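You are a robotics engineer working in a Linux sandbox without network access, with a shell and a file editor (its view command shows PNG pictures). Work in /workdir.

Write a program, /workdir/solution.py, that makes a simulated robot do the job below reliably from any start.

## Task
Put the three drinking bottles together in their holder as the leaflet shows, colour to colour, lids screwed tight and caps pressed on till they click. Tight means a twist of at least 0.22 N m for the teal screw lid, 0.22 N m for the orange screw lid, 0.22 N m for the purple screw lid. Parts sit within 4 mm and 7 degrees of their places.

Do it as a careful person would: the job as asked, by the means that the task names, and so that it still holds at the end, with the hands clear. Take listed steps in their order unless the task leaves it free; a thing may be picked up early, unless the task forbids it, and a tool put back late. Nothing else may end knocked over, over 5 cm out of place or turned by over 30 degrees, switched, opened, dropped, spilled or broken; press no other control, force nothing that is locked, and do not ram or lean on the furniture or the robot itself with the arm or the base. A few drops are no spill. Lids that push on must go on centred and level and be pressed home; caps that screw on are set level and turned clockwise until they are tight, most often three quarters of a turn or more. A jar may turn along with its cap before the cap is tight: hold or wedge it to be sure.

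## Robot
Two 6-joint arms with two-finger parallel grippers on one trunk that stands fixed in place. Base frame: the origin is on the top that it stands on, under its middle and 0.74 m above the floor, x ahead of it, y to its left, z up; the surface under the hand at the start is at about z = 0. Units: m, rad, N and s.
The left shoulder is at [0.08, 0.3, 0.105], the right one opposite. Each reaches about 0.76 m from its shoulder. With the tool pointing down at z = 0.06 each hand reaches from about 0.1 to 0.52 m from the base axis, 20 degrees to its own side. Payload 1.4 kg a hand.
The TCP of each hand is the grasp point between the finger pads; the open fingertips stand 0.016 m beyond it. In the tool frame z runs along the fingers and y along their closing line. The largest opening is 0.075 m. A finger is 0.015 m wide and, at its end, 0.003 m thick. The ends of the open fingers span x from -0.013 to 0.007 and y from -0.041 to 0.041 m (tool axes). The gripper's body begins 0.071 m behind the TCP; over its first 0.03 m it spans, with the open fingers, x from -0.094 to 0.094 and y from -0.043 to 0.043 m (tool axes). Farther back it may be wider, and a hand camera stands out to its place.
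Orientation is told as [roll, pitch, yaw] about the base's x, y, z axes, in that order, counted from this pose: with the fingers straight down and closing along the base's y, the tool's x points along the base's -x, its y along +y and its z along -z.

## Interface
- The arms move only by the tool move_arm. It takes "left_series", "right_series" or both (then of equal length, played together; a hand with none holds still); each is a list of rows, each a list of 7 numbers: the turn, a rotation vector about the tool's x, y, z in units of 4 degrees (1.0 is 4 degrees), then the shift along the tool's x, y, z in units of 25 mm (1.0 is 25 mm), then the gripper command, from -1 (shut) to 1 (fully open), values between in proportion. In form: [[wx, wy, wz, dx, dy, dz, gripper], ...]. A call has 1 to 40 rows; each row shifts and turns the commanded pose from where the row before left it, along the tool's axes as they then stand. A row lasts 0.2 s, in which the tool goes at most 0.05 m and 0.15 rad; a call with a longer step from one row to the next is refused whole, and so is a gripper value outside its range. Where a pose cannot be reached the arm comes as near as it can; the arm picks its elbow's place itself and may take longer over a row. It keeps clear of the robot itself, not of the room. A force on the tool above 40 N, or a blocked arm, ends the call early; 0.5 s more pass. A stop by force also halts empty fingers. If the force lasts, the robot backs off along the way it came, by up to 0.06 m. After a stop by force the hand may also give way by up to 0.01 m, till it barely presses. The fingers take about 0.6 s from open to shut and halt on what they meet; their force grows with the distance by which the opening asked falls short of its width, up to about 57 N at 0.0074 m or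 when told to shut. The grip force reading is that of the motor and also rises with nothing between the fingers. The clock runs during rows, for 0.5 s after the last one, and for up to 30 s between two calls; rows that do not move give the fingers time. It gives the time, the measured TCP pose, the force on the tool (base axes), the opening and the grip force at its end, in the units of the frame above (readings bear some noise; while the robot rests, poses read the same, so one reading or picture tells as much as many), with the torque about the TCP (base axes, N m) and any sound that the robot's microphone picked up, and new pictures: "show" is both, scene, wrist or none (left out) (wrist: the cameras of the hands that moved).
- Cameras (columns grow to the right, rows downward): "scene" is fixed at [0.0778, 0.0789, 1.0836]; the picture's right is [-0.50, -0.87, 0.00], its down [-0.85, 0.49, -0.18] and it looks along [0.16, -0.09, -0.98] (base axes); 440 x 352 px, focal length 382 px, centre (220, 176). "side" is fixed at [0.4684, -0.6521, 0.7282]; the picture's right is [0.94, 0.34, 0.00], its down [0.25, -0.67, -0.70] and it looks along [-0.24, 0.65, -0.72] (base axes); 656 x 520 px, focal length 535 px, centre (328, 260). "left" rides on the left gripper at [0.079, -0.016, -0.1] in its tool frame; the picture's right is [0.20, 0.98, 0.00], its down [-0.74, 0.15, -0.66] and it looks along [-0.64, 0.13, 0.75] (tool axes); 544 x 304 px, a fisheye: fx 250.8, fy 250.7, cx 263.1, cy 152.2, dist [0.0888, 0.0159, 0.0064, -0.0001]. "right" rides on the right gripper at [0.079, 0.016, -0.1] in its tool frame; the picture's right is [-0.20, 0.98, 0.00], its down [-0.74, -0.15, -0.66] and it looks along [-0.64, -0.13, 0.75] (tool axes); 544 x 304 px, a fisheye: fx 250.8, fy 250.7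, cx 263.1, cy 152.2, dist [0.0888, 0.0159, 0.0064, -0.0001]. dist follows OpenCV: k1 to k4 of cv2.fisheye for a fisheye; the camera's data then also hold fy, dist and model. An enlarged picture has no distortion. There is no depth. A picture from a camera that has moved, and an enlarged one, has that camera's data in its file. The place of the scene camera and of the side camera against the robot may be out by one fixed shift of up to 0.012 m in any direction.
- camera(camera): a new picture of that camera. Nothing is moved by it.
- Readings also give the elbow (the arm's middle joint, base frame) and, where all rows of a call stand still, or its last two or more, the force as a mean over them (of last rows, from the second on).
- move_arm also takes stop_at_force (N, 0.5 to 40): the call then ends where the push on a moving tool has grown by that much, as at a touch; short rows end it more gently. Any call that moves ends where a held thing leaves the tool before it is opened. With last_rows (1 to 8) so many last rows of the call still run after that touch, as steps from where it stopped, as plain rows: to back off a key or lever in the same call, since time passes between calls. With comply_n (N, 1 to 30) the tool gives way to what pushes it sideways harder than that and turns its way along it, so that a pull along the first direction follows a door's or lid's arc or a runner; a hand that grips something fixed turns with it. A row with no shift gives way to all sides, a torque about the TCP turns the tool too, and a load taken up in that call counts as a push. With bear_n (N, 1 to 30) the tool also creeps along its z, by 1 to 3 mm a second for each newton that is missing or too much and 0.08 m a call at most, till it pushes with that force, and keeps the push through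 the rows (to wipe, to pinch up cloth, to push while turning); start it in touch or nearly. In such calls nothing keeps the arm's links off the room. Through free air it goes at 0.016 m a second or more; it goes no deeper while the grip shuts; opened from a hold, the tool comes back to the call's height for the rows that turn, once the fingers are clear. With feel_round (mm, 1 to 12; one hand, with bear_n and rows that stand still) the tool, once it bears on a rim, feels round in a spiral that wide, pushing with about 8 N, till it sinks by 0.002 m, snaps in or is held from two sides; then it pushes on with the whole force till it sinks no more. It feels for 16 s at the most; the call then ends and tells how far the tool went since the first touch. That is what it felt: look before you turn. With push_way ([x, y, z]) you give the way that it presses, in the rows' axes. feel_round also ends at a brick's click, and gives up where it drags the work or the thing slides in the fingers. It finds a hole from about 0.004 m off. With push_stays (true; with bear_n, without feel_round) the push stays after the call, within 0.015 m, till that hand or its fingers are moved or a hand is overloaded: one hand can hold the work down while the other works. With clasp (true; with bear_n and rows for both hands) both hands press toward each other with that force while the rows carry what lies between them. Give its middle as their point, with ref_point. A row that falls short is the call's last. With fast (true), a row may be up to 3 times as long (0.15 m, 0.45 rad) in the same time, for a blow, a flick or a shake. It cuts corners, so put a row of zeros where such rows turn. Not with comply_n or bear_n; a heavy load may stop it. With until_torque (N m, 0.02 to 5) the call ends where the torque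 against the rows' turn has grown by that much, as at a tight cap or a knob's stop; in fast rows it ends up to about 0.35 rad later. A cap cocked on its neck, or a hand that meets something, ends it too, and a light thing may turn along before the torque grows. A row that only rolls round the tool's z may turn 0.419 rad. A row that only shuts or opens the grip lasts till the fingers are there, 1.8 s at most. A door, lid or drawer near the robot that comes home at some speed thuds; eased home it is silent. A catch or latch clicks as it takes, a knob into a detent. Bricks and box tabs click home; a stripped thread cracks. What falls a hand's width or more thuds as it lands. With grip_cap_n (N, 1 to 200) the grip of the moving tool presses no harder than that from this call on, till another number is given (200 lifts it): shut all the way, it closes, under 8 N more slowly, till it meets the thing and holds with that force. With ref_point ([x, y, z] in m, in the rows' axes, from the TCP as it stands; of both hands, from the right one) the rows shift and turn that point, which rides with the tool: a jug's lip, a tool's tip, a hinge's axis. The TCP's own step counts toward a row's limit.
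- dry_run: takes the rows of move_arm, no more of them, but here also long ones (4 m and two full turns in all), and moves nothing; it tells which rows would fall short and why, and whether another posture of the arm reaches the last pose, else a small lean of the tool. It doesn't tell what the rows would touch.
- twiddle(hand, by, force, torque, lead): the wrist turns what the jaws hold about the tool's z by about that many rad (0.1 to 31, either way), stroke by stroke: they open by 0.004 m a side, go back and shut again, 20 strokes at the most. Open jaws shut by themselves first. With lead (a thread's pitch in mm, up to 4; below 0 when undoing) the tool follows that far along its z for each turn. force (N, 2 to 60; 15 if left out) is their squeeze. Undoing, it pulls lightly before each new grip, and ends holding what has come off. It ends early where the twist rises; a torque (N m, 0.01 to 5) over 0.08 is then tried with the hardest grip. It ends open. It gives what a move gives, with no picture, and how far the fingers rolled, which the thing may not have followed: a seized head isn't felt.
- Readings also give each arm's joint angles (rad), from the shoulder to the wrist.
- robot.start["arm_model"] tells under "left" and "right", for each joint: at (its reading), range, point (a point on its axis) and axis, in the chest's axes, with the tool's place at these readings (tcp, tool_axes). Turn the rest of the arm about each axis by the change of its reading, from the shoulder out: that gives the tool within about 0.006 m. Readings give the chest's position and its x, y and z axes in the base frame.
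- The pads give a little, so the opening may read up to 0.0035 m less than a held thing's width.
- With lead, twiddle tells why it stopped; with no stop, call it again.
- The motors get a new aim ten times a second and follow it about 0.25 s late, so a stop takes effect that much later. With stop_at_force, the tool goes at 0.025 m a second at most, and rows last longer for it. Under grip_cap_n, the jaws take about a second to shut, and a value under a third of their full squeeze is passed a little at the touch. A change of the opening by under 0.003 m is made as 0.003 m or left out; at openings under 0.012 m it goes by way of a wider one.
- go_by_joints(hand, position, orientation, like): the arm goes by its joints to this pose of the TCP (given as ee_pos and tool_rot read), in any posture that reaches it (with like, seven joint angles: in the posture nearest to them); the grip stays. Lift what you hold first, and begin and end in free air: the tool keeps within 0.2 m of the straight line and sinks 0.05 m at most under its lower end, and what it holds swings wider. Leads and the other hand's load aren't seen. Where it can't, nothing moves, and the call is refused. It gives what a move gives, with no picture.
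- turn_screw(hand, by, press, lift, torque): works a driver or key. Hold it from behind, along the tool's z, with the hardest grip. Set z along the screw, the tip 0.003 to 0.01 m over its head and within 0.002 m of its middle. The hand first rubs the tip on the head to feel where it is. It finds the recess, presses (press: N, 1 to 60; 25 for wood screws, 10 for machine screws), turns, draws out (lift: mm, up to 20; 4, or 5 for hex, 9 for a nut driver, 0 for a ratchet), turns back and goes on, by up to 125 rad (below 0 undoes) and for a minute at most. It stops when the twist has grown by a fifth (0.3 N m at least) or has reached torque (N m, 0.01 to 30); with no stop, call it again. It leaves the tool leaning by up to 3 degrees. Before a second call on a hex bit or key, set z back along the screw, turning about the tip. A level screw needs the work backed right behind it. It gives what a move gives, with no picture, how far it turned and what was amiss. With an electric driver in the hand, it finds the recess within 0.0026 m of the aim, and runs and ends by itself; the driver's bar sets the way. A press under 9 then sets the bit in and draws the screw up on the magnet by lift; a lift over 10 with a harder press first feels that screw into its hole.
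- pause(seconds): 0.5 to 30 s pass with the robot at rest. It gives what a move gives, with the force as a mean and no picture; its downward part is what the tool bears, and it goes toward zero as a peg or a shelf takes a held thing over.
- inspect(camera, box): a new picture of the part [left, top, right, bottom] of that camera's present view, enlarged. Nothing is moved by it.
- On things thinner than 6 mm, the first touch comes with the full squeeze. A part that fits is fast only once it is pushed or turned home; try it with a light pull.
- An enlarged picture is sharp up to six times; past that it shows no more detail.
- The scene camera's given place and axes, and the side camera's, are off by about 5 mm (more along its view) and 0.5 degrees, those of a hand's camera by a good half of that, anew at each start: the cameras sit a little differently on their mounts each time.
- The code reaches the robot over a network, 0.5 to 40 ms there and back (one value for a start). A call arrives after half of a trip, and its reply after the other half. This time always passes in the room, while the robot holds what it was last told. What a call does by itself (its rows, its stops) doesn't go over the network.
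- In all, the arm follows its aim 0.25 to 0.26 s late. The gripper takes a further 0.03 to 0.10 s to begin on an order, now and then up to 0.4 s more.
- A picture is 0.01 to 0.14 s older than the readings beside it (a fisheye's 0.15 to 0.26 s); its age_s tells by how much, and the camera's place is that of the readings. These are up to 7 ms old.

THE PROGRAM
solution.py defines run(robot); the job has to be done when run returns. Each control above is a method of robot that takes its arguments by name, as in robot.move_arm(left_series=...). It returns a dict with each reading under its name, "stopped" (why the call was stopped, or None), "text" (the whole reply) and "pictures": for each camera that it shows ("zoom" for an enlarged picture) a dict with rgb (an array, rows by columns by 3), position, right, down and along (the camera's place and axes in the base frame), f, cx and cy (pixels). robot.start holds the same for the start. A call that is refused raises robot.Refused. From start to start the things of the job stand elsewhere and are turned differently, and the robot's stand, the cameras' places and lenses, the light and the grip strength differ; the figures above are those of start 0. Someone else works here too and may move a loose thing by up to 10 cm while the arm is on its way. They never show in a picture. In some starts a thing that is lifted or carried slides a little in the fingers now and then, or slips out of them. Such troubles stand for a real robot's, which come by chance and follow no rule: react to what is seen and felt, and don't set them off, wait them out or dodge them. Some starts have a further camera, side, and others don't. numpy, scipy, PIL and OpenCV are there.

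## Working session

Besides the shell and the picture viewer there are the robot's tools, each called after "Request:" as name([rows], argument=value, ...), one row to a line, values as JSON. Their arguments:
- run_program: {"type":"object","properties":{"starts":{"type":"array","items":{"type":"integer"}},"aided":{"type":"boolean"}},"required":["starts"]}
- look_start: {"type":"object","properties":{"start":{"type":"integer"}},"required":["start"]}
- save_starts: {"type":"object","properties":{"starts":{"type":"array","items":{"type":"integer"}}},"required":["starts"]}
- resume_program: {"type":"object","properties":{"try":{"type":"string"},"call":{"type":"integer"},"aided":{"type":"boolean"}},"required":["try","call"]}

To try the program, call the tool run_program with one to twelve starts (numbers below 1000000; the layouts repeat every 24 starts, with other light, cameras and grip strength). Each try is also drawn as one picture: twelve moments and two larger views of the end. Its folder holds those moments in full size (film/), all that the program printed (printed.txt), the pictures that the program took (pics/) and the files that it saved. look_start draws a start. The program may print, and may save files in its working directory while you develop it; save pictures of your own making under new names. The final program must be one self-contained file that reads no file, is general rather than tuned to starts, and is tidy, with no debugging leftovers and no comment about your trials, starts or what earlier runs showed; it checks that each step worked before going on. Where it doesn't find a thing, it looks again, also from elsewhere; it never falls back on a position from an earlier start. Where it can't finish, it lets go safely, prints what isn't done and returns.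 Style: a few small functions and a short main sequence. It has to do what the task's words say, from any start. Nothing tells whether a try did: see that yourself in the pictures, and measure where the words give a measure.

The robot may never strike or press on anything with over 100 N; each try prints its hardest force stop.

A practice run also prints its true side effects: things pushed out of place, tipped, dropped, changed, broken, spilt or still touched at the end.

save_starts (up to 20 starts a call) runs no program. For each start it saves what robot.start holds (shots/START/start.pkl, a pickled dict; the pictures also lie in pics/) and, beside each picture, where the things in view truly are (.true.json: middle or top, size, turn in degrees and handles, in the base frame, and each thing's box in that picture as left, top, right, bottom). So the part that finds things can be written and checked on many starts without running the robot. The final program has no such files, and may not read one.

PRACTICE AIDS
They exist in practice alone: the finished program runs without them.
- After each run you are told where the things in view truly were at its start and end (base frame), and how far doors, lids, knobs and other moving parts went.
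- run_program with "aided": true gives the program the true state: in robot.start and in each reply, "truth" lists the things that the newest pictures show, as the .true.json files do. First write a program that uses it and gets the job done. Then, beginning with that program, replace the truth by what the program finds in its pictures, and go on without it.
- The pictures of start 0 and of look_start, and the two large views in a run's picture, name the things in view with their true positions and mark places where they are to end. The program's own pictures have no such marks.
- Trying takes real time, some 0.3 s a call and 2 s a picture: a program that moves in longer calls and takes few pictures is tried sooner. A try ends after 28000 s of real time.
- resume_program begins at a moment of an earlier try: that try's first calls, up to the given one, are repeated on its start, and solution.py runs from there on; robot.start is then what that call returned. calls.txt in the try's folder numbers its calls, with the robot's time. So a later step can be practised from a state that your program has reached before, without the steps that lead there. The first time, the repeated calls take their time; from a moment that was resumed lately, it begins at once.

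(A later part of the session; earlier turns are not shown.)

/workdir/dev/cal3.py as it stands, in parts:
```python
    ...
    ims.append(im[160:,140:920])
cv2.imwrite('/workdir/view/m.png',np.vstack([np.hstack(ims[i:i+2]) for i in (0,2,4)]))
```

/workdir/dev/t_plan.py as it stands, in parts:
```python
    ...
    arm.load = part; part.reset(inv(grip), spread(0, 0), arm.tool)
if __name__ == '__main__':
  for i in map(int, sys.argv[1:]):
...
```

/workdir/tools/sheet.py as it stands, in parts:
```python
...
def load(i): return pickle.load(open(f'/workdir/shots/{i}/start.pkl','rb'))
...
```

Request:
run_program(starts=[46,75,76,77,78,81,84,87,88,89,92,95])

```text
start 46: the program ran to its end; ended at 1289 s after 1047 calls; force stops 0; side effects: none; picture: runs/036_start46/film.png
truly, at the start (base frame, m): teal drinking bottle middle [0.252, 0.203, 0.065], turned -141.0 degrees; white fruit basket middle [0.16, 0.304, 0.037], turned 50.0 degrees; white straw middle [0.463, -0.214, 0.083], turned -91.0 degrees; orange drinking bottle middle [0.481, 0.188, 0.065], turned 106.0 degrees; white fruit basket middle [0.306, 0.298, 0.045], turned -90.0 degrees; white straw middle [0.462, -0.289, 0.083], turned -90.0 degrees; purple drinking bottle middle [0.409, 0.332, 0.065], turned 145.0 degrees; white fruit basket middle [0.372, 0.188, 0.045], turned 112.0 degrees; white straw middle [0.46, -0.367, 0.083], turned -91.0 degrees; teal screw lid middle [0.358, -0.383, 0.026], turned 45.0 degrees; teal dust cap middle [0.259, -0.332, 0.026], turned -11.0 degrees; orange screw lid middle [0.388, -0.208, 0.026], turned -118.0 degrees; orange dust cap middle [0.223, -0.242, 0.024], turned -95.0 degrees; purple screw lid middle [0.521, -0.256, 0.024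], turned -156.0 degrees; purple dust cap middle [0.202, -0.448, 0.018], turned -9.0 degrees; grey bottle board middle [0.368, 0.298, 0.025], turned -90.0 degrees
truly, at the end (base frame, m): teal drinking bottle middle [0.35, 0.094, 0.065], turned -33.0 degrees; white fruit basket middle [0.35, 0.008, 0.097], turned -164.0 degrees; orange drinking bottle middle [0.35, 0.008, 0.065], turned -67.0 degrees; white fruit basket middle [0.35, -0.078, 0.097], turned 93.0 degrees; white straw middle [0.351, -0.077, 0.093], turned -56.0 degrees; purple drinking bottle middle [0.351, -0.078, 0.065], turned -56.0 degrees; white fruit basket middle [0.35, 0.094, 0.097], turned -129.0 degrees; white straw middle [0.351, 0.009, 0.093], turned -28.0 degrees; teal screw lid middle [0.35, 0.094, 0.128], turned -122.0 degrees; teal dust cap middle [0.35, 0.094, 0.158], turned 83.0 degrees; orange screw lid middle [0.35, 0.008, 0.128], turned 121.0 degrees; orange dust cap middle [0.35, 0.008, 0.158], turned -142.0 degrees; purple screw lid middle [0.351, -0.078, 0.128], turned 83.0 degrees; purple dust cap middle [0.351, -0.078, 0.158], turned 93.0 degrees; yellow tube plug middle [0.197, -0.662, 0.008], turned -90.0 degrees; yellow tube middle [0.085, -0.702, 0.004]
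All three bottles are put together.

start 75: the program ran to its end; ended at 1367 s after 1046 calls; force stops 0; side effects: none; picture: runs/036_start75/film.png
truly, at the start (base frame, m): teal drinking bottle middle [0.591, 0.435, 0.029], turned 90.0 degrees; white fruit basket middle [0.234, 0.398, 0.045], turned 4.0 degrees; white straw middle [0.472, -0.205, 0.083], turned -90.0 degrees; orange drinking bottle middle [0.39, 0.2, 0.065], turned -169.0 degrees; white fruit basket middle [0.234, 0.28, 0.045], turned 44.0 degrees; white straw middle [0.472, -0.281, 0.083], turned -90.0 degrees; purple drinking bottle middle [0.477, 0.289, 0.065], turned -154.0 degrees; white fruit basket middle [0.357, 0.363, 0.045], turned 19.0 degrees; white straw middle [0.473, -0.357, 0.083], turned -90.0 degrees; teal screw lid middle [0.4, -0.39, 0.026], turned -146.0 degrees; teal dust cap middle [0.152, -0.433, 0.018], turned 163.0 degrees; orange screw lid middle [0.385, -0.205, 0.026], turned -90.0 degrees; orange dust cap middle [0.259, -0.209, 0.026], turned -71.0 degrees; purple screw lid middle [0.385, -0.281, 0.026], turned -90.0 degrees; purple dust cap middle [0.292, -0.349, 0.026], turned 39.0 degrees; grey bottle board middle [0.368, 0.298, 0.025], turned -90.0 degrees
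truly, at the end (base frame, m): teal drinking bottle middle [0.35, 0.095, 0.065], turned -112.0 degrees; white fruit basket middle [0.35, 0.008, 0.097], turned 19.0 degrees; orange drinking bottle middle [0.35, 0.009, 0.065], turned -75.0 degrees; white fruit basket middle [0.35, -0.077, 0.097], turned -135.0 degrees; white straw middle [0.351, 0.094, 0.093], turned -56.0 degrees; purple drinking bottle middle [0.35, -0.078, 0.065], turned 6.0 degrees; white fruit basket middle [0.35, 0.094, 0.097], turned 151.0 degrees; white straw middle [0.351, -0.078, 0.093], turned -79.0 degrees; teal screw lid middle [0.35, 0.095, 0.128], turned 77.0 degrees; teal dust cap middle [0.35, 0.095, 0.158], turned -155.0 degrees; orange screw lid middle [0.35, 0.009, 0.128], turned 46.0 degrees; orange dust cap middle [0.35, 0.009, 0.158], turned -53.0 degrees; purple screw lid middle [0.35, -0.078, 0.128], turned 85.0 degrees; purple dust cap middle [0.35, -0.078, 0.158], turned 96.0 degrees; yellow tube plug middle [0.197, -0.662, 0.008], turned -90.0 degrees; yellow tube middle [0.085, -0.702, 0.004]
All three bottles are put together.

start 76: the program ran to its end; ended at 1367 s after 1086 calls; force stops 0; side effects: none; picture: runs/036_start76/film.png
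truly, at the start (base frame, m): teal drinking bottle middle [0.581, 0.463, 0.029], turned -93.0 degrees; white fruit basket middle [0.173, 0.428, 0.037], turned -155.0 degrees; white straw middle [0.458, -0.109, 0.083], turned -90.0 degrees; orange drinking bottle middle [0.477, 0.291, 0.065], turned -101.0 degrees; white fruit basket middle [0.248, 0.398, 0.045], turned 88.0 degrees; white straw middle [0.458, -0.185, 0.083], turned -89.0 degrees; purple drinking bottle middle [0.398, 0.502, 0.065], turned -95.0 degrees; white fruit basket middle [0.255, 0.214, 0.021], turned 1.0 degrees; white straw middle [0.46, -0.26, 0.083], turned -92.0 degrees; teal screw lid middle [0.358, -0.285, 0.026], turned 164.0 degrees; teal dust cap middle [0.246, -0.261, 0.026], turned -167.0 degrees; orange screw lid middle [0.37, -0.083, 0.026], turned -14.0 degrees; orange dust cap middle [0.215, -0.177, 0.023], turned 117.0 degrees; purple screw lid middle [0.518, -0.226, 0.023], turned 121.0 degrees; purple dust cap middle [0.296, -0.124, 0.026], turned -127.0 degrees; grey straw board middle [0.366, -0.186, 0.027], turned -90.0 degrees
truly, at the end (base frame, m): teal drinking bottle middle [0.351, 0.195, 0.065], turned 110.0 degrees; white fruit basket middle [0.351, 0.195, 0.097], turned -59.0 degrees; white straw middle [0.351, 0.194, 0.093], turned -100.0 degrees; orange drinking bottle middle [0.35, 0.108, 0.065], turned 59.0 degrees; white fruit basket middle [0.35, 0.109, 0.097], turned -163.0 degrees; white straw middle [0.351, 0.023, 0.093], turned -25.0 degrees; purple drinking bottle middle [0.351, 0.023, 0.065], turned 72.0 degrees; white fruit basket middle [0.351, 0.022, 0.097], turned -117.0 degrees; white straw middle [0.35, 0.108, 0.093], turned -96.0 degrees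; teal screw lid middle [0.351, 0.195, 0.128], turned 34.0 degrees; teal dust cap middle [0.351, 0.195, 0.158], turned -111.0 degrees; orange screw lid middle [0.35, 0.108, 0.128], turned 174.0 degrees; orange dust cap middle [0.35, 0.108, 0.158], turned -171.0 degrees; purple screw lid middle [0.351, 0.023, 0.128], turned 40.0 degrees; purple dust cap middle [0.351, 0.023, 0.158], turned -109.0 degrees; yellow tube plug middle [0.197, -0.562, 0.008], turned -90.0 degrees
All three bottles are put together.

start 77: the program ran to its end; ended at 4875 s after 2408 calls; force stops 0; side effects: none; picture: runs/036_start77/film.png
truly, at the start (base frame, m): teal drinking bottle middle [0.428, 0.298, 0.065], turned -90.0 degrees; white fruit basket middle [0.182, 0.268, 0.037], turned 53.0 degrees; white straw middle [0.46, -0.205, 0.083], turned -88.0 degrees; orange drinking bottle middle [0.48, 0.191, 0.065], turned 168.0 degrees; white fruit basket middle [0.306, 0.298, 0.045], turned -90.0 degrees; white straw middle [0.463, -0.281, 0.083], turned -88.0 degrees; purple drinking bottle middle [0.436, 0.393, 0.065], turned 171.0 degrees; white fruit basket middle [0.375, 0.198, 0.045], turned -106.0 degrees; white straw middle [0.465, -0.357, 0.083], turned -88.0 degrees; teal screw lid middle [0.378, -0.36, 0.026], turned -88.0 degrees; teal dust cap middle [0.288, -0.39, 0.026], turned -50.0 degrees; orange screw lid middle [0.373, -0.208, 0.026], turned -88.0 degrees; orange dust cap middle [0.225, -0.41, 0.022], turned 86.0 degrees; purple screw lid middle [0.376, -0.284, 0.026], turned -88.0 degrees; purple dust cap middle [0.296, -0.278, 0.026], turned 135.0 degrees; grey bottle board middle [0.368, 0.298, 0.025], turned -90.0 degrees
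truly, at the end (base frame, m): teal drinking bottle middle [0.351, 0.095, 0.065], turned 68.0 degrees; white fruit basket middle [0.35, 0.007, 0.097], turned -80.0 degrees; white straw middle [0.351, 0.095, 0.093], turned -47.0 degrees; orange drinking bottle middle [0.349, 0.007, 0.065], turned -11.0 degrees; white fruit basket middle [0.351, 0.095, 0.097], turned 70.0 degrees; purple drinking bottle middle [0.35, -0.078, 0.065], turned -35.0 degrees; white fruit basket middle [0.35, -0.078, 0.097], turned 77.0 degrees; white straw middle [0.35, 0.008, 0.093], turned -38.0 degrees; teal screw lid middle [0.351, 0.095, 0.128], turned 160.0 degrees; teal dust cap middle [0.351, 0.095, 0.158], turned 44.0 degrees; orange screw lid middle [0.349, 0.007, 0.128], turned 92.0 degrees; orange dust cap middle [0.349, 0.007, 0.158], turned -160.0 degrees; purple screw lid middle [0.35, -0.078, 0.128], turned -152.0 degrees; purple dust cap middle [0.35, -0.078, 0.158], turned -175.0 degrees; yellow tube plug middle [0.197, -0.662, 0.008], turned -90.0 degrees; yellow tube middle [0.085, -0.702, 0.004]
Trouble: the basket or a thing beside it does not show where it was.
Trouble: the basket or a thing beside it does not show where it was.
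Trouble: the basket or a thing beside it does not show where it was.
All three bottles are put together.

start 78: the program ran to its end; ended at 1332 s after 1044 calls; force stops 0; side effects: none; picture: runs/036_start78/film.png
truly, at the start (base frame, m): teal drinking bottle middle [0.499, 0.262, 0.065], turned -54.0 degrees; white fruit basket middle [0.261, 0.268, 0.045], turned -114.0 degrees; white straw middle [0.46, -0.306, 0.083], turned -90.0 degrees; orange drinking bottle middle [0.481, 0.101, 0.065], turned -142.0 degrees; white fruit basket middle [0.191, 0.18, 0.037], turned 79.0 degrees; white straw middle [0.46, -0.382, 0.083], turned -90.0 degrees; purple drinking bottle middle [0.384, 0.296, 0.065], turned 161.0 degrees; white fruit basket middle [0.351, 0.118, 0.045], turned -71.0 degrees; white straw middle [0.46, -0.458, 0.083], turned -90.0 degrees; teal screw lid middle [0.373, -0.458, 0.026], turned -90.0 degrees; teal dust cap middle [0.166, -0.381, 0.018], turned 70.0 degrees; orange screw lid middle [0.246, -0.273, 0.024], turned -161.0 degrees; orange dust cap middle [0.155, -0.515, 0.018], turned 167.0 degrees; purple screw lid middle [0.373, -0.382, 0.026], turned -90.0 degrees; purple dust cap middle [0.245, -0.439, 0.026], turned -119.0 degrees; grey bottle board middle [0.368, 0.198, 0.025], turned -90.0 degrees
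truly, at the end (base frame, m): teal drinking bottle middle [0.351, -0.007, 0.065], turned 97.0 degrees; white fruit basket middle [0.351, -0.007, 0.097], turned 54.0 degrees; white straw middle [0.35, -0.178, 0.093], turned -41.0 degrees; orange drinking bottle middle [0.351, -0.092, 0.065], turned 25.0 degrees; white fruit basket middle [0.351, -0.178, 0.097], turned -159.0 degrees; white straw middle [0.351, -0.091, 0.093], turned -49.0 degrees; purple drinking bottle middle [0.351, -0.178, 0.065], turned -77.0 degrees; white fruit basket middle [0.351, -0.092, 0.097], turned 124.0 degrees; white straw middle [0.352, -0.006, 0.093], turned -56.0 degrees; teal screw lid middle [0.351, -0.007, 0.128], turned -167.0 degrees; teal dust cap middle [0.351, -0.007, 0.158], turned 81.0 degrees; orange screw lid middle [0.351, -0.092, 0.128], turned 71.0 degrees; orange dust cap middle [0.351, -0.092, 0.158], turned -85.0 degrees; purple screw lid middle [0.351, -0.178, 0.128], turned 121.0 degrees; purple dust cap middle [0.351, -0.178, 0.158], turned -56.0 degrees; grey straw board middle [0.368, -0.382, 0.027], turned -90.0 degrees
Trouble: the orange bottle slipped out of the fingers.
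Trouble: the purple bottle slipped out of the fingers.
Trouble: the orange bottle slipped out of the fingers.
All three bottles are put together.

start 81: the program ran to its end; ended at 1272 s after 1016 calls; force stops 0; side effects: none; picture: runs/036_start81/film.png
truly, at the start (base frame, m): teal drinking bottle middle [0.496, 0.413, 0.065], turned -97.0 degrees; white fruit basket middle [0.166, 0.374, 0.037], turned 80.0 degrees; white straw middle [0.46, -0.106, 0.083], turned -90.0 degrees; orange drinking bottle middle [0.428, 0.322, 0.065], turned -90.0 degrees; white fruit basket middle [0.226, 0.561, 0.037], turned -179.0 degrees; white straw middle [0.46, -0.182, 0.083], turned -90.0 degrees; purple drinking bottle middle [0.435, 0.493, 0.065], turned 5.0 degrees; white fruit basket middle [0.356, 0.449, 0.045], turned 57.0 degrees; white straw middle [0.46, -0.26, 0.083], turned -90.0 degrees; teal screw lid middle [0.344, -0.29, 0.026], turned 1.0 degrees; teal dust cap middle [0.278, -0.219, 0.026], turned -136.0 degrees; orange screw lid middle [0.398, -0.092, 0.026], turned 56.0 degrees; orange dust cap middle [0.294, -0.141, 0.026], turned -154.0 degrees; purple screw lid middle [0.373, -0.182, 0.026], turned -90.0 degrees; purple dust cap middle [0.223, -0.289, 0.023], turned -93.0 degrees; grey straw board middle [0.368, -0.182, 0.027], turned -90.0 degrees
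truly, at the end (base frame, m): teal drinking bottle middle [0.351, 0.194, 0.065], turned 5.0 degrees; white fruit basket middle [0.35, 0.108, 0.097], turned 104.0 degrees; white straw middle [0.35, 0.023, 0.093], turned -41.0 degrees; orange drinking bottle middle [0.35, 0.108, 0.065], turned -13.0 degrees; white fruit basket middle [0.351, 0.194, 0.097], turned -123.0 degrees; white straw middle [0.351, 0.108, 0.093], turned -101.0 degrees; purple drinking bottle middle [0.35, 0.022, 0.065], turned -171.0 degrees; white fruit basket middle [0.35, 0.022, 0.097], turned -127.0 degrees; white straw middle [0.352, 0.194, 0.093], turned -79.0 degrees; teal screw lid middle [0.351, 0.194, 0.128], turned 155.0 degrees; teal dust cap middle [0.351, 0.194, 0.158], turned -88.0 degrees; orange screw lid middle [0.35, 0.108, 0.128], turned -155.0 degrees; orange dust cap middle [0.35, 0.108, 0.158], turned -128.0 degrees; purple screw lid middle [0.35, 0.022, 0.128], turned 168.0 degrees; purple dust cap middle [0.35, 0.022, 0.158], turned 22.0 degrees; yellow tube plug middle [0.197, -0.562, 0.008], turned -90.0 degrees
All three bottles are put together.

start 84: the program ran to its end; ended at 1224 s after 998 calls; force stops 0; side effects: none; picture: runs/036_start84/film.png
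truly, at the start (base frame, m): teal drinking bottle middle [0.428, 0.198, 0.065], turned -90.0 degrees; white fruit basket middle [0.175, 0.176, 0.037], turned 90.0 degrees; white straw middle [0.472, -0.308, 0.083], turned -91.0 degrees; orange drinking bottle middle [0.483, 0.124, 0.065], turned 86.0 degrees; white fruit basket middle [0.262, 0.285, 0.045], turned 81.0 degrees; white straw middle [0.47, -0.384, 0.083], turned -91.0 degrees; purple drinking bottle middle [0.381, 0.297, 0.065], turned 81.0 degrees; white fruit basket middle [0.505, 0.276, 0.045], turned 22.0 degrees; white straw middle [0.469, -0.46, 0.083], turned -91.0 degrees; teal screw lid middle [0.484, -0.255, 0.023], turned -99.0 degrees; teal dust cap middle [0.292, -0.457, 0.026], turned -91.0 degrees; orange screw lid middle [0.327, -0.3, 0.026], turned 8.0 degrees; orange dust cap middle [0.149, -0.44, 0.018], turned 71.0 degrees; purple screw lid middle [0.362, -0.386, 0.026], turned 4.0 degrees; purple dust cap middle [0.232, -0.361, 0.024], turned -122.0 degrees; grey bottle board middle [0.368, 0.198, 0.025], turned -90.0 degrees
truly, at the end (base frame, m): teal drinking bottle middle [0.351, -0.007, 0.065], turned 91.0 degrees; white fruit basket middle [0.35, -0.177, 0.097], turned -165.0 degrees; white straw middle [0.352, -0.006, 0.093], turned -12.0 degrees; orange drinking bottle middle [0.35, -0.092, 0.065], turned -91.0 degrees; white fruit basket middle [0.351, -0.007, 0.097], turned -95.0 degrees; white straw middle [0.349, -0.177, 0.093], turned -19.0 degrees; purple drinking bottle middle [0.35, -0.178, 0.065], turned 172.0 degrees; white fruit basket middle [0.35, -0.092, 0.097], turned -176.0 degrees; white straw middle [0.35, -0.092, 0.093], turned -12.0 degrees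; teal screw lid middle [0.351, -0.007, 0.128], turned 94.0 degrees; teal dust cap middle [0.351, -0.007, 0.158], turned -12.0 degrees; orange screw lid middle [0.35, -0.092, 0.128], turned -119.0 degrees; orange dust cap middle [0.35, -0.092, 0.158], turned -158.0 degrees; purple screw lid middle [0.35, -0.178, 0.128], turned -145.0 degrees; purple dust cap middle [0.35, -0.178, 0.158], turned -13.0 degrees; grey straw board middle [0.378, -0.383, 0.027], turned -91.0 degrees
All three bottles are put together.

start 87: the program ran to its end; ended at 1262 s after 1017 calls; force stops 0; side effects: none; picture: runs/036_start87/film.png
truly, at the start (base frame, m): teal drinking bottle middle [0.48, 0.113, 0.065], turned -79.0 degrees; white fruit basket middle [0.294, 0.371, 0.037], turned 97.0 degrees; white straw middle [0.464, -0.289, 0.083], turned -86.0 degrees; orange drinking bottle middle [0.39, 0.102, 0.065], turned 172.0 degrees; white fruit basket middle [0.162, 0.184, 0.037], turned 111.0 degrees; white straw middle [0.469, -0.365, 0.083], turned -86.0 degrees; purple drinking bottle middle [0.452, 0.303, 0.065], turned -2.0 degrees; white fruit basket middle [0.582, 0.215, 0.021], turned -90.0 degrees; white straw middle [0.474, -0.441, 0.083], turned -86.0 degrees; teal screw lid middle [0.388, -0.446, 0.026], turned -86.0 degrees; teal dust cap middle [0.147, -0.319, 0.018], turned 171.0 degrees; orange screw lid middle [0.377, -0.295, 0.026], turned -86.0 degrees; orange dust cap middle [0.29, -0.306, 0.026], turned 153.0 degrees; purple screw lid middle [0.359, -0.378, 0.026], turned 99.0 degrees; purple dust cap middle [0.233, -0.394, 0.024], turned -3.0 degrees; grey bottle board middle [0.373, 0.21, 0.025], turned -88.0 degrees
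truly, at the end (base frame, m): teal drinking bottle middle [0.351, -0.006, 0.065], turned 88.0 degrees; white fruit basket middle [0.35, -0.092, 0.097], turned -139.0 degrees; white straw middle [0.351, -0.007, 0.093], turned -75.0 degrees; orange drinking bottle middle [0.35, -0.092, 0.065], turned 13.0 degrees; white fruit basket middle [0.349, -0.178, 0.097], turned 160.0 degrees; white straw middle [0.35, -0.091, 0.093], turned -8.0 degrees; purple drinking bottle middle [0.349, -0.178, 0.065], turned 62.0 degrees; white fruit basket middle [0.351, -0.007, 0.097], turned 53.0 degrees; white straw middle [0.35, -0.178, 0.093], turned -15.0 degrees; teal screw lid middle [0.351, -0.006, 0.128], turned 163.0 degrees; teal dust cap middle [0.351, -0.006, 0.158], turned -91.0 degrees; orange screw lid middle [0.35, -0.092, 0.128], turned 160.0 degrees; orange dust cap middle [0.35, -0.092, 0.158], turned -167.0 degrees; purple screw lid middle [0.349, -0.178, 0.128], turned -64.0 degrees; purple dust cap middle [0.349, -0.178, 0.158], turned 92.0 degrees; grey straw board middle [0.377, -0.371, 0.027], turned -86.0 degrees
All three bottles are put together.

start 88: the program ran to its end; ended at 1315 s after 1026 calls; force stops 0; side effects: none; picture: runs/036_start88/film.png
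truly, at the start (base frame, m): teal drinking bottle middle [0.382, 0.502, 0.065], turned 2.0 degrees; white fruit basket middle [0.169, 0.456, 0.037], turned 72.0 degrees; white straw middle [0.47, 0.01, 0.083], turned -88.0 degrees; orange drinking bottle middle [0.483, 0.401, 0.065], turned -23.0 degrees; white fruit basket middle [0.189, 0.611, 0.037], turned 82.0 degrees; white straw middle [0.473, -0.066, 0.083], turned -88.0 degrees; purple drinking bottle middle [0.401, 0.69, 0.029], turned -4.0 degrees; white fruit basket middle [0.595, 0.542, 0.021], turned -93.0 degrees; white straw middle [0.475, -0.142, 0.083], turned -88.0 degrees; teal screw lid middle [0.405, -0.175, 0.026], turned -78.0 degrees; teal dust cap middle [0.173, -0.044, 0.018], turned -60.0 degrees; orange screw lid middle [0.407, 0.014, 0.026], turned 174.0 degrees; orange dust cap middle [0.113, -0.141, 0.018], turned 24.0 degrees; purple screw lid middle [0.386, -0.069, 0.026], turned -88.0 degrees; purple dust cap middle [0.27, -0.094, 0.026], turned -68.0 degrees; grey bottle board middle [0.368, 0.498, 0.025], turned -90.0 degrees
truly, at the end (base frame, m): teal drinking bottle middle [0.351, 0.295, 0.065], turned -175.0 degrees; white fruit basket middle [0.351, 0.295, 0.097], turned -159.0 degrees; white straw middle [0.35, 0.123, 0.093], turned -68.0 degrees; orange drinking bottle middle [0.351, 0.209, 0.065], turned 145.0 degrees; white fruit basket middle [0.35, 0.123, 0.097], turned -136.0 degrees; white straw middle [0.351, 0.209, 0.093], turned -77.0 degrees; purple drinking bottle middle [0.35, 0.123, 0.065], turned 171.0 degrees; white fruit basket middle [0.351, 0.209, 0.097], turned 158.0 degrees; white straw middle [0.351, 0.295, 0.093], turned -54.0 degrees;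 teal screw lid middle [0.351, 0.295, 0.128], turned -167.0 degrees; teal dust cap middle [0.351, 0.295, 0.158], turned 11.0 degrees; orange screw lid middle [0.351, 0.209, 0.128], turned 18.0 degrees; orange dust cap middle [0.351, 0.209, 0.158], turned 162.0 degrees; purple screw lid middle [0.35, 0.123, 0.128], turned 152.0 degrees; purple dust cap middle [0.35, 0.123, 0.158], turned -42.0 degrees; yellow tube middle [0.085, -0.502, 0.004]
All three bottles are put together.

start 89: the program ran to its end; ended at 1279 s after 1024 calls; force stops 0; side effects: none; picture: runs/036_start89/film.png
truly, at the start (base frame, m): teal drinking bottle middle [0.369, 0.267, 0.065], turned -74.0 degrees; white fruit basket middle [0.254, 0.208, 0.045], turned -101.0 degrees; white straw middle [0.46, -0.303, 0.083], turned -90.0 degrees; orange drinking bottle middle [0.469, 0.104, 0.065], turned -4.0 degrees; white fruit basket middle [0.249, 0.277, 0.045], turned 74.0 degrees; white straw middle [0.46, -0.379, 0.083], turned -90.0 degrees; purple drinking bottle middle [0.455, 0.288, 0.065], turned -5.0 degrees; white fruit basket middle [0.309, 0.115, 0.045], turned -92.0 degrees; white straw middle [0.46, -0.455, 0.083], turned -90.0 degrees; teal screw lid middle [0.342, -0.475, 0.026], turned -71.0 degrees; teal dust cap middle [0.204, -0.32, 0.018], turned 107.0 degrees; orange screw lid middle [0.518, -0.452, 0.024], turned -18.0 degrees; orange dust cap middle [0.212, -0.455, 0.022], turned -106.0 degrees; purple screw lid middle [0.373, -0.379, 0.026], turned -90.0 degrees; purple dust cap middle [0.236, -0.389, 0.026], turned -124.0 degrees; grey bottle board middle [0.373, 0.189, 0.025], turned -92.0 degrees
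truly, at the end (base frame, m): teal drinking bottle middle [0.35, -0.005, 0.065], turned 77.0 degrees; white fruit basket middle [0.351, -0.005, 0.097], turned 63.0 degrees; white straw middle [0.351, -0.178, 0.093], turned -72.0 degrees; orange drinking bottle middle [0.351, -0.092, 0.065], turned 155.0 degrees; white fruit basket middle [0.351, -0.092, 0.097], turned -128.0 degrees; white straw middle [0.351, -0.005, 0.093], turned -33.0 degrees; purple drinking bottle middle [0.351, -0.178, 0.065], turned 149.0 degrees; white fruit basket middle [0.351, -0.178, 0.097], turned 91.0 degrees; white straw middle [0.351, -0.091, 0.093], turned -34.0 degrees; teal screw lid middle [0.35, -0.005, 0.128], turned -177.0 degrees; teal dust cap middle [0.35, -0.005, 0.158], turned 96.0 degrees; orange screw lid middle [0.351, -0.092, 0.128], turned -146.0 degrees; orange dust cap middle [0.351, -0.092, 0.158], turned 10.0 degrees; purple screw lid middle [0.351, -0.178, 0.128], turned 146.0 degrees; purple dust cap middle [0.351, -0.178, 0.158], turned -45.0 degrees; grey straw board middle [0.368, -0.379, 0.027], turned -90.0 degrees
All three bottles are put together.

start 92: the program ran to its end; ended at 4129 s after 2709 calls; force stops 0; side effects: none; picture: runs/036_start92/film.png
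truly, at the start (base frame, m): teal drinking bottle middle [0.367, 0.492, 0.065], turned -77.0 degrees; white fruit basket middle [0.213, 0.504, 0.037], turned 11.0 degrees; white straw middle [0.46, -0.106, 0.083], turned -90.0 degrees; orange drinking bottle middle [0.453, 0.301, 0.065], turned -153.0 degrees; white fruit basket middle [0.241, 0.368, 0.045], turned -62.0 degrees; white straw middle [0.46, -0.182, 0.083], turned -90.0 degrees; purple drinking bottle middle [0.484, 0.505, 0.065], turned 161.0 degrees; white fruit basket middle [0.243, 0.295, 0.045], turned -72.0 degrees; white straw middle [0.459, -0.258, 0.083], turned -89.0 degrees; teal screw lid middle [0.373, -0.258, 0.026], turned -90.0 degrees; teal dust cap middle [0.158, -0.177, 0.018], turned 134.0 degrees; orange screw lid middle [0.395, -0.084, 0.026], turned 148.0 degrees; orange dust cap middle [0.234, -0.3, 0.023], turned -117.0 degrees; purple screw lid middle [0.373, -0.182, 0.026], turned -90.0 degrees; purple dust cap middle [0.221, -0.146, 0.024], turned 123.0 degrees; grey bottle board middle [0.368, 0.398, 0.025], turned -90.0 degrees
truly, at the end (base frame, m): teal drinking bottle middle [0.352, 0.195, 0.065], turned 1.0 degrees; white fruit basket middle [0.351, 0.022, 0.097], turned 116.0 degrees; white straw middle [0.352, 0.195, 0.093], turned -10.0 degrees; orange drinking bottle middle [0.351, 0.109, 0.065], turned -74.0 degrees; white fruit basket middle [0.351, 0.108, 0.097], turned -9.0 degrees; white straw middle [0.351, 0.022, 0.093], turned -105.0 degrees; purple drinking bottle middle [0.351, 0.022, 0.065], turned -57.0 degrees; white fruit basket middle [0.352, 0.194, 0.097], turned 50.0 degrees; teal screw lid middle [0.352, 0.195, 0.128], turned 75.0 degrees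; teal dust cap middle [0.352, 0.195, 0.158], turned -109.0 degrees; orange screw lid middle [0.351, 0.109, 0.128], turned -20.0 degrees; orange dust cap middle [0.351, 0.109, 0.158], turned 7.0 degrees; purple screw lid middle [0.351, 0.022, 0.128], turned 127.0 degrees; purple dust cap middle [0.351, 0.022, 0.158], turned 124.0 degrees; yellow tube plug middle [0.197, -0.562, 0.008], turned -90.0 degrees; yellow tube middle [0.085, -0.602, 0.004]
Trouble: the basket or a thing beside it does not show where it was.
Trouble: the basket or a thing beside it does not show where it was.
Trouble: the basket or a thing beside it does not show where it was.
Trouble: the basket or a thing beside it does not show where it was.
Trouble: the orange bottle does not show where it was.
Trouble: the orange bottle does not show where it was.
Trouble: the orange bottle does not show where it was.
Trouble: the orange bottle does not show where it was.
Trouble: the straw does not go in.
Trouble: the straw does not go in.
Trouble: no place to put the straw down.
Trouble: the straw does not go in.
Trouble: the straw does not go in.
Trouble: the straw does not go in.
Trouble: the straw or a thing beside it does not show where it was.
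Trouble: no straw is to be seen and reached.
Trouble: the straw or a thing beside it does not show where it was.
Trouble: the straw lies otherwise than it seemed.
Trouble: the right hand does not get to its aim.
Trouble: the straw lies otherwise than it seemed.
Trouble: no straw is to be seen and reached.
Trouble: the right hand does not get to its aim.
Trouble: the straw lies otherwise than it seemed.
Trouble: the straw lies otherwise than it seemed.
Trouble: the right hand does not get to its aim.
Trouble: the right hand does not get to its aim.
All three bottles are put together.

start 95: the program ran to its end; ended at 1231 s after 1004 calls; force stops 0; side effects: none; picture: runs/036_start95/film.png
truly, at the start (base frame, m): teal drinking bottle middle [0.493, 0.281, 0.065], turned 140.0 degrees; white fruit basket middle [0.174, 0.34, 0.037], turned -80.0 degrees; white straw middle [0.46, -0.214, 0.083], turned -89.0 degrees; orange drinking bottle middle [0.39, 0.195, 0.065], turned 170.0 degrees; white fruit basket middle [0.306, 0.298, 0.045], turned -90.0 degrees; white straw middle [0.461, -0.29, 0.083], turned -89.0 degrees; purple drinking bottle middle [0.385, 0.332, 0.065], turned 160.0 degrees; white fruit basket middle [0.259, 0.213, 0.045], turned 33.0 degrees; white straw middle [0.462, -0.365, 0.083], turned -87.0 degrees; teal screw lid middle [0.354, -0.385, 0.026], turned -50.0 degrees; teal dust cap middle [0.22, -0.277, 0.023], turned -56.0 degrees; orange screw lid middle [0.397, -0.248, 0.026], turned 139.0 degrees; orange dust cap middle [0.223, -0.376, 0.024], turned -136.0 degrees; purple screw lid middle [0.518, -0.309, 0.024], turned 94.0 degrees; purple dust cap middle [0.283, -0.215, 0.026], turned -89.0 degrees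; grey bottle board middle [0.368, 0.298, 0.025], turned -90.0 degrees
truly, at the end (base frame, m): teal drinking bottle middle [0.351, 0.095, 0.065], turned -32.0 degrees; white fruit basket middle [0.35, 0.009, 0.097], turned -21.0 degrees; white straw middle [0.35, -0.078, 0.093], turned -116.0 degrees; orange drinking bottle middle [0.35, 0.009, 0.065], turned -5.0 degrees; white fruit basket middle [0.351, 0.094, 0.097], turned 114.0 degrees; white straw middle [0.352, 0.094, 0.093], turned -86.0 degrees; purple drinking bottle middle [0.349, -0.078, 0.065], turned -77.0 degrees; white fruit basket middle [0.35, -0.078, 0.097], turned 177.0 degrees; white straw middle [0.351, 0.009, 0.093], turned -91.0 degrees; teal screw lid middle [0.351, 0.095, 0.128], turned -125.0 degrees; teal dust cap middle [0.351, 0.095, 0.158], turned 142.0 degrees; orange screw lid middle [0.35, 0.009, 0.128], turned 17.0 degrees; orange dust cap middle [0.35, 0.009, 0.158], turned 10.0 degrees; purple screw lid middle [0.349, -0.078, 0.128], turned -77.0 degrees; purple dust cap middle [0.349, -0.078, 0.158], turned -78.0 degrees; yellow tube plug middle [0.197, -0.662, 0.008], turned -90.0 degrees
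Trouble: the right arm did not get there: it fell short.
All three bottles are put together.
```

```bash
cd /workdir && cmp solution.py final_036.py && ls runs/036_start92 runs/036_start92/film && ls runs/036_start92/pics | wc -l && head -20 runs/036_start92/calls.txt
```

```text
runs/036_start92:
calls.txt
film
film.png
pics
printed.txt
solution.py

runs/036_start92/film:
00_0s.png
01_87s.png
02_175s.png
03_378s.png
04_782s.png
05_1075s.png
06_1326s.png
07_1824s.png
08_2488s.png
09_3067s.png
10_3585s.png
11_4129s.png
2434
1 5.1 s move_arm
2 10.3 s move_arm
3 10.3 s inspect
4 10.3 s inspect
5 10.4 s inspect
6 10.4 s inspect
7 10.4 s inspect
8 10.4 s inspect
9 10.5 s inspect
10 10.5 s inspect
11 10.5 s inspect
12 25.8 s inspect
13 26.0 s inspect
14 26.6 s inspect
15 27.0 s inspect
16 27.1 s inspect
17 29.4 s move_arm
18 29.5 s camera
19 31.9 s move_arm
20 39.7 s move_arm
```

View /workdir/runs/036_start92/film.png

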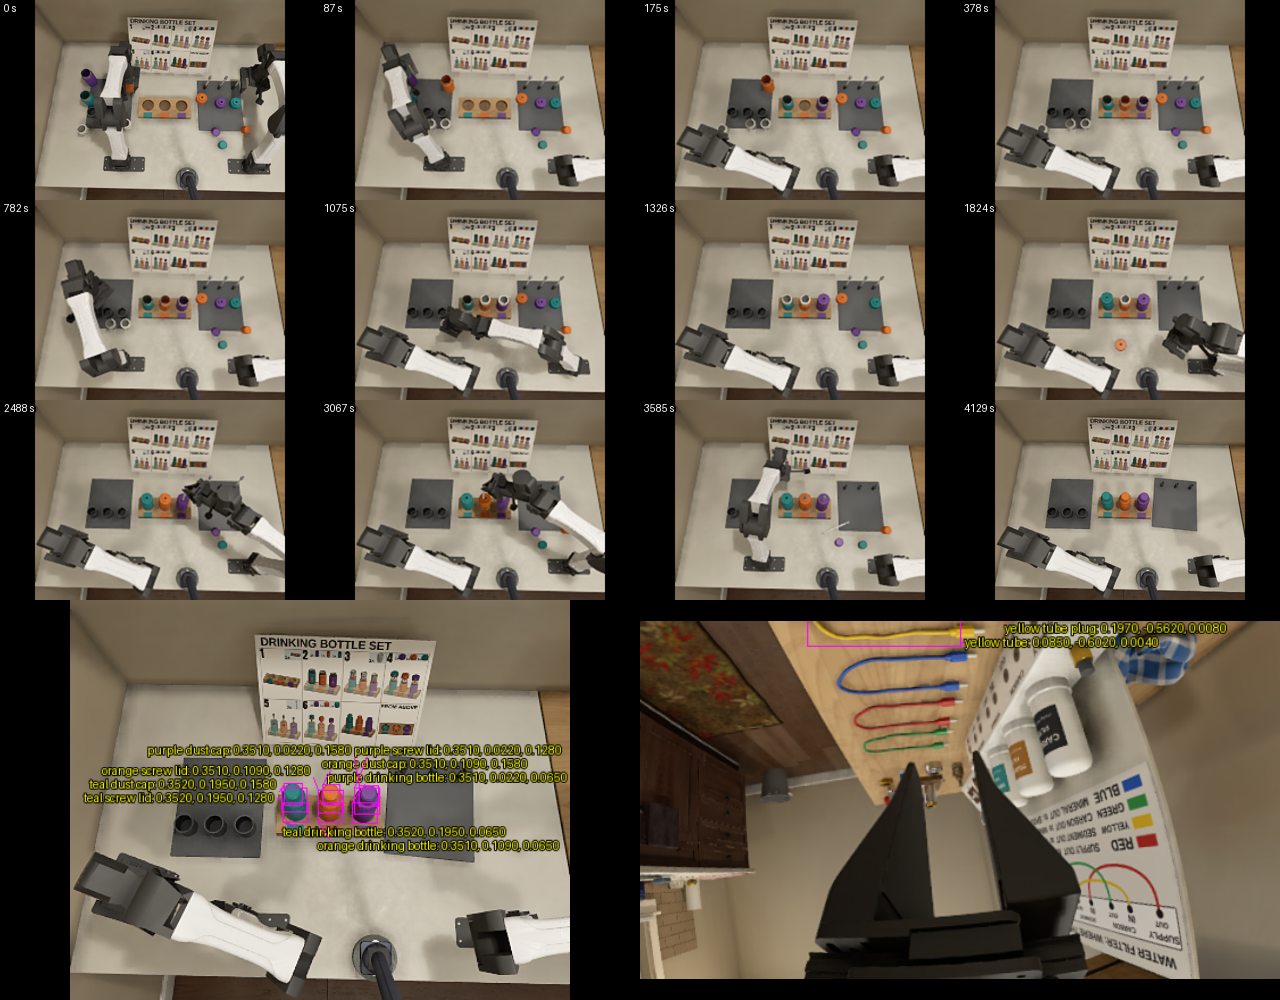

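View /workdir/runs/036_start77/film.png

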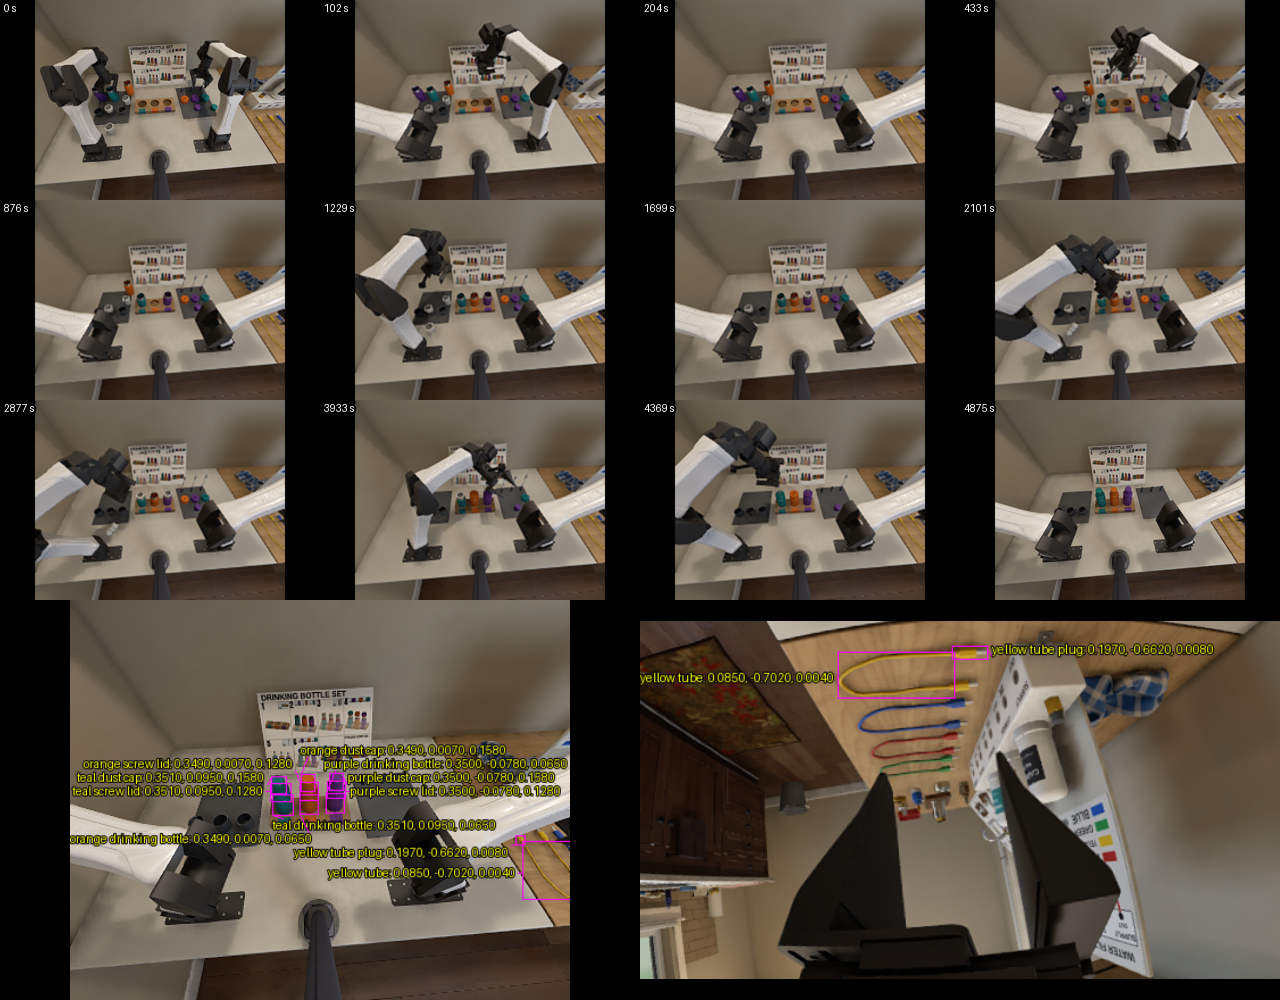

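```bash
cd /workdir && cat tools/mont.py; ls runs/036_start92/pics | head -30; ls runs/036_start92/pics | tail -10; for s in 46 75 77 92; do ls runs/036_start$s/pics | wc -l; ls runs/036_start$s/pics | tail -2; done; cat runs/036_start46/pics/$(ls runs/036_start46/pics | grep json | tail -1)
```

```text
import sys,cv2,numpy as np,os
out,cols,sc=sys.argv[1],int(sys.argv[2]),float(sys.argv[3])
ims=[]
for f in sys.argv[4:]:
    im=cv2.imread(f)
    if sc!=1: im=cv2.resize(im,None,fx=sc,fy=sc,interpolation=cv2.INTER_CUBIC if sc>1 else cv2.INTER_AREA)
    cv2.putText(im,os.path.basename(f)[:-4],(3,14),0,0.5,(0,255,255),1)
    ims.append(im)
H=max(i.shape[0] for i in ims);W=max(i.shape[1] for i in ims)
ims=[cv2.copyMakeBorder(i,0,H-i.shape[0],0,W-i.shape[1],cv2.BORDER_CONSTANT) for i in ims]
while len(ims)%cols: ims.append(np.zeros_like(ims[0]))
cv2.imwrite(out,np.vstack([np.hstack(ims[k:k+cols]) for k in range(0,len(ims),cols)]))
000_left.json
000_left.png
000_right.json
000_right.png
000_scene.json
000_scene.png
000_side.json
000_side.png
005_zoom.json
005_zoom.png
006_zoom.json
006_zoom.png
007_zoom.json
007_zoom.png
008_zoom.json
008_zoom.png
009_zoom.json
009_zoom.png
010_zoom.json
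010_zoom.png
011_zoom.json
011_zoom.png
012_zoom.json
012_zoom.png
013_zoom.json
013_zoom.png
014_zoom.json
014_zoom.png
016_zoom.json
016_zoom.png
995_zoom.json
995_zoom.png
996_zoom.json
996_zoom.png
997_zoom.json
997_zoom.png
998_zoom.json
998_zoom.png
999_zoom.json
999_zoom.png
834
994_zoom.json
994_zoom.png
856
999_zoom.json
999_zoom.png
2660
999_zoom.json
999_zoom.png
2434
999_zoom.json
999_zoom.png
{"position": [0.01, 0.0349, 1.0337], "right": [-0.3489, -0.9371, 0.0], "down": [-0.9064, 0.3375, -0.2541], "along": [0.2381, -0.0887, -0.9672], "f": 2419.7, "cx": 247.3, "cy": 497.1, "age_s": 0.044}
```

```bash
cd /workdir && cat > tools/tops.py <<'E'
"""tops.py run y count span: crops of the three bottle tops from the last overviews"""
import sys,glob,json,os,cv2,numpy as np
def crops(run,y):
    fs=sorted(glob.glob(f'/workdir/runs/{run}/pics/*_zoom.json'),key=lambda f:int(os.path.basename(f).split('_')[0]))
    J=[json.load(open(f)) for f in fs]; s=json.load(open(f'/workdir/runs/{run}/pics/000_scene.json'))
    out=[];i=0
    while i<len(fs)-8:
        if all(J[i+k]['position'][2]>0.9 for k in range(9)) and len({round(J[i+k]['f']) for k in range(9)})==1 and abs(J[i]['cx']-3*s['cx']*J[i]['f']/(3*s['f']))<30 and J[i]['f']<1700:
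            t=[cv2.resize(cv2.imread(fs[i+k][:-4]+'png'),(440,352)) for k in range(9)]
            im=np.vstack([np.hstack(t[3*r:3*r+3]) for r in range(3)])
            d=np.array([0.35,y,0.12])-s['position']; z=d@s['along']
            u,v=3*(s['f']*(d@s['right'])/z+s['cx']),3*(s['f']*(d@s['down'])/z+s['cy'])
            c=cv2.resize(cv2.getRectSubPix(im,(400,300),(u,v)),(320,240),interpolation=cv2.INTER_AREA)
            cv2.putText(c,run[4:]+' '+os.path.basename(fs[i]).split('_')[0],(3,14),0,0.5,(0,255,255),1)
            out.append(c); i+=9
        else: i+=1
    return out
if __name__=='__main__':
    rows=[]
    for a in sys.argv[1:]:
        run,y=a.split(':'); c=crops(run,float(y)); print(run,len(c))
        rows.append(np.hstack(c[-4:]))
    cv2.imwrite('/workdir/view/m.png',np.vstack(rows))
E
python tools/tops.py 036_start46:0.008 036_start75:0.009 036_start77:0.008 036_start92:0.109
```

```text
036_start46 0Traceback (most recent call last):
  File "/workdir/tools/tops.py", line 22, in <module>
    rows.append(np.hstack(c[-4:]))
                ~~~~~~~~~^^^^^^^^
    return _nx.concatenate(arrs, 1, dtype=dtype, casting=casting)
           ~~~~~~~~~~~~~~~^^^^^^^^^^^^^^^^^^^^^^^^^^^^^^^^^^^^^^^
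ValueError: need at least one array to concatenate
```

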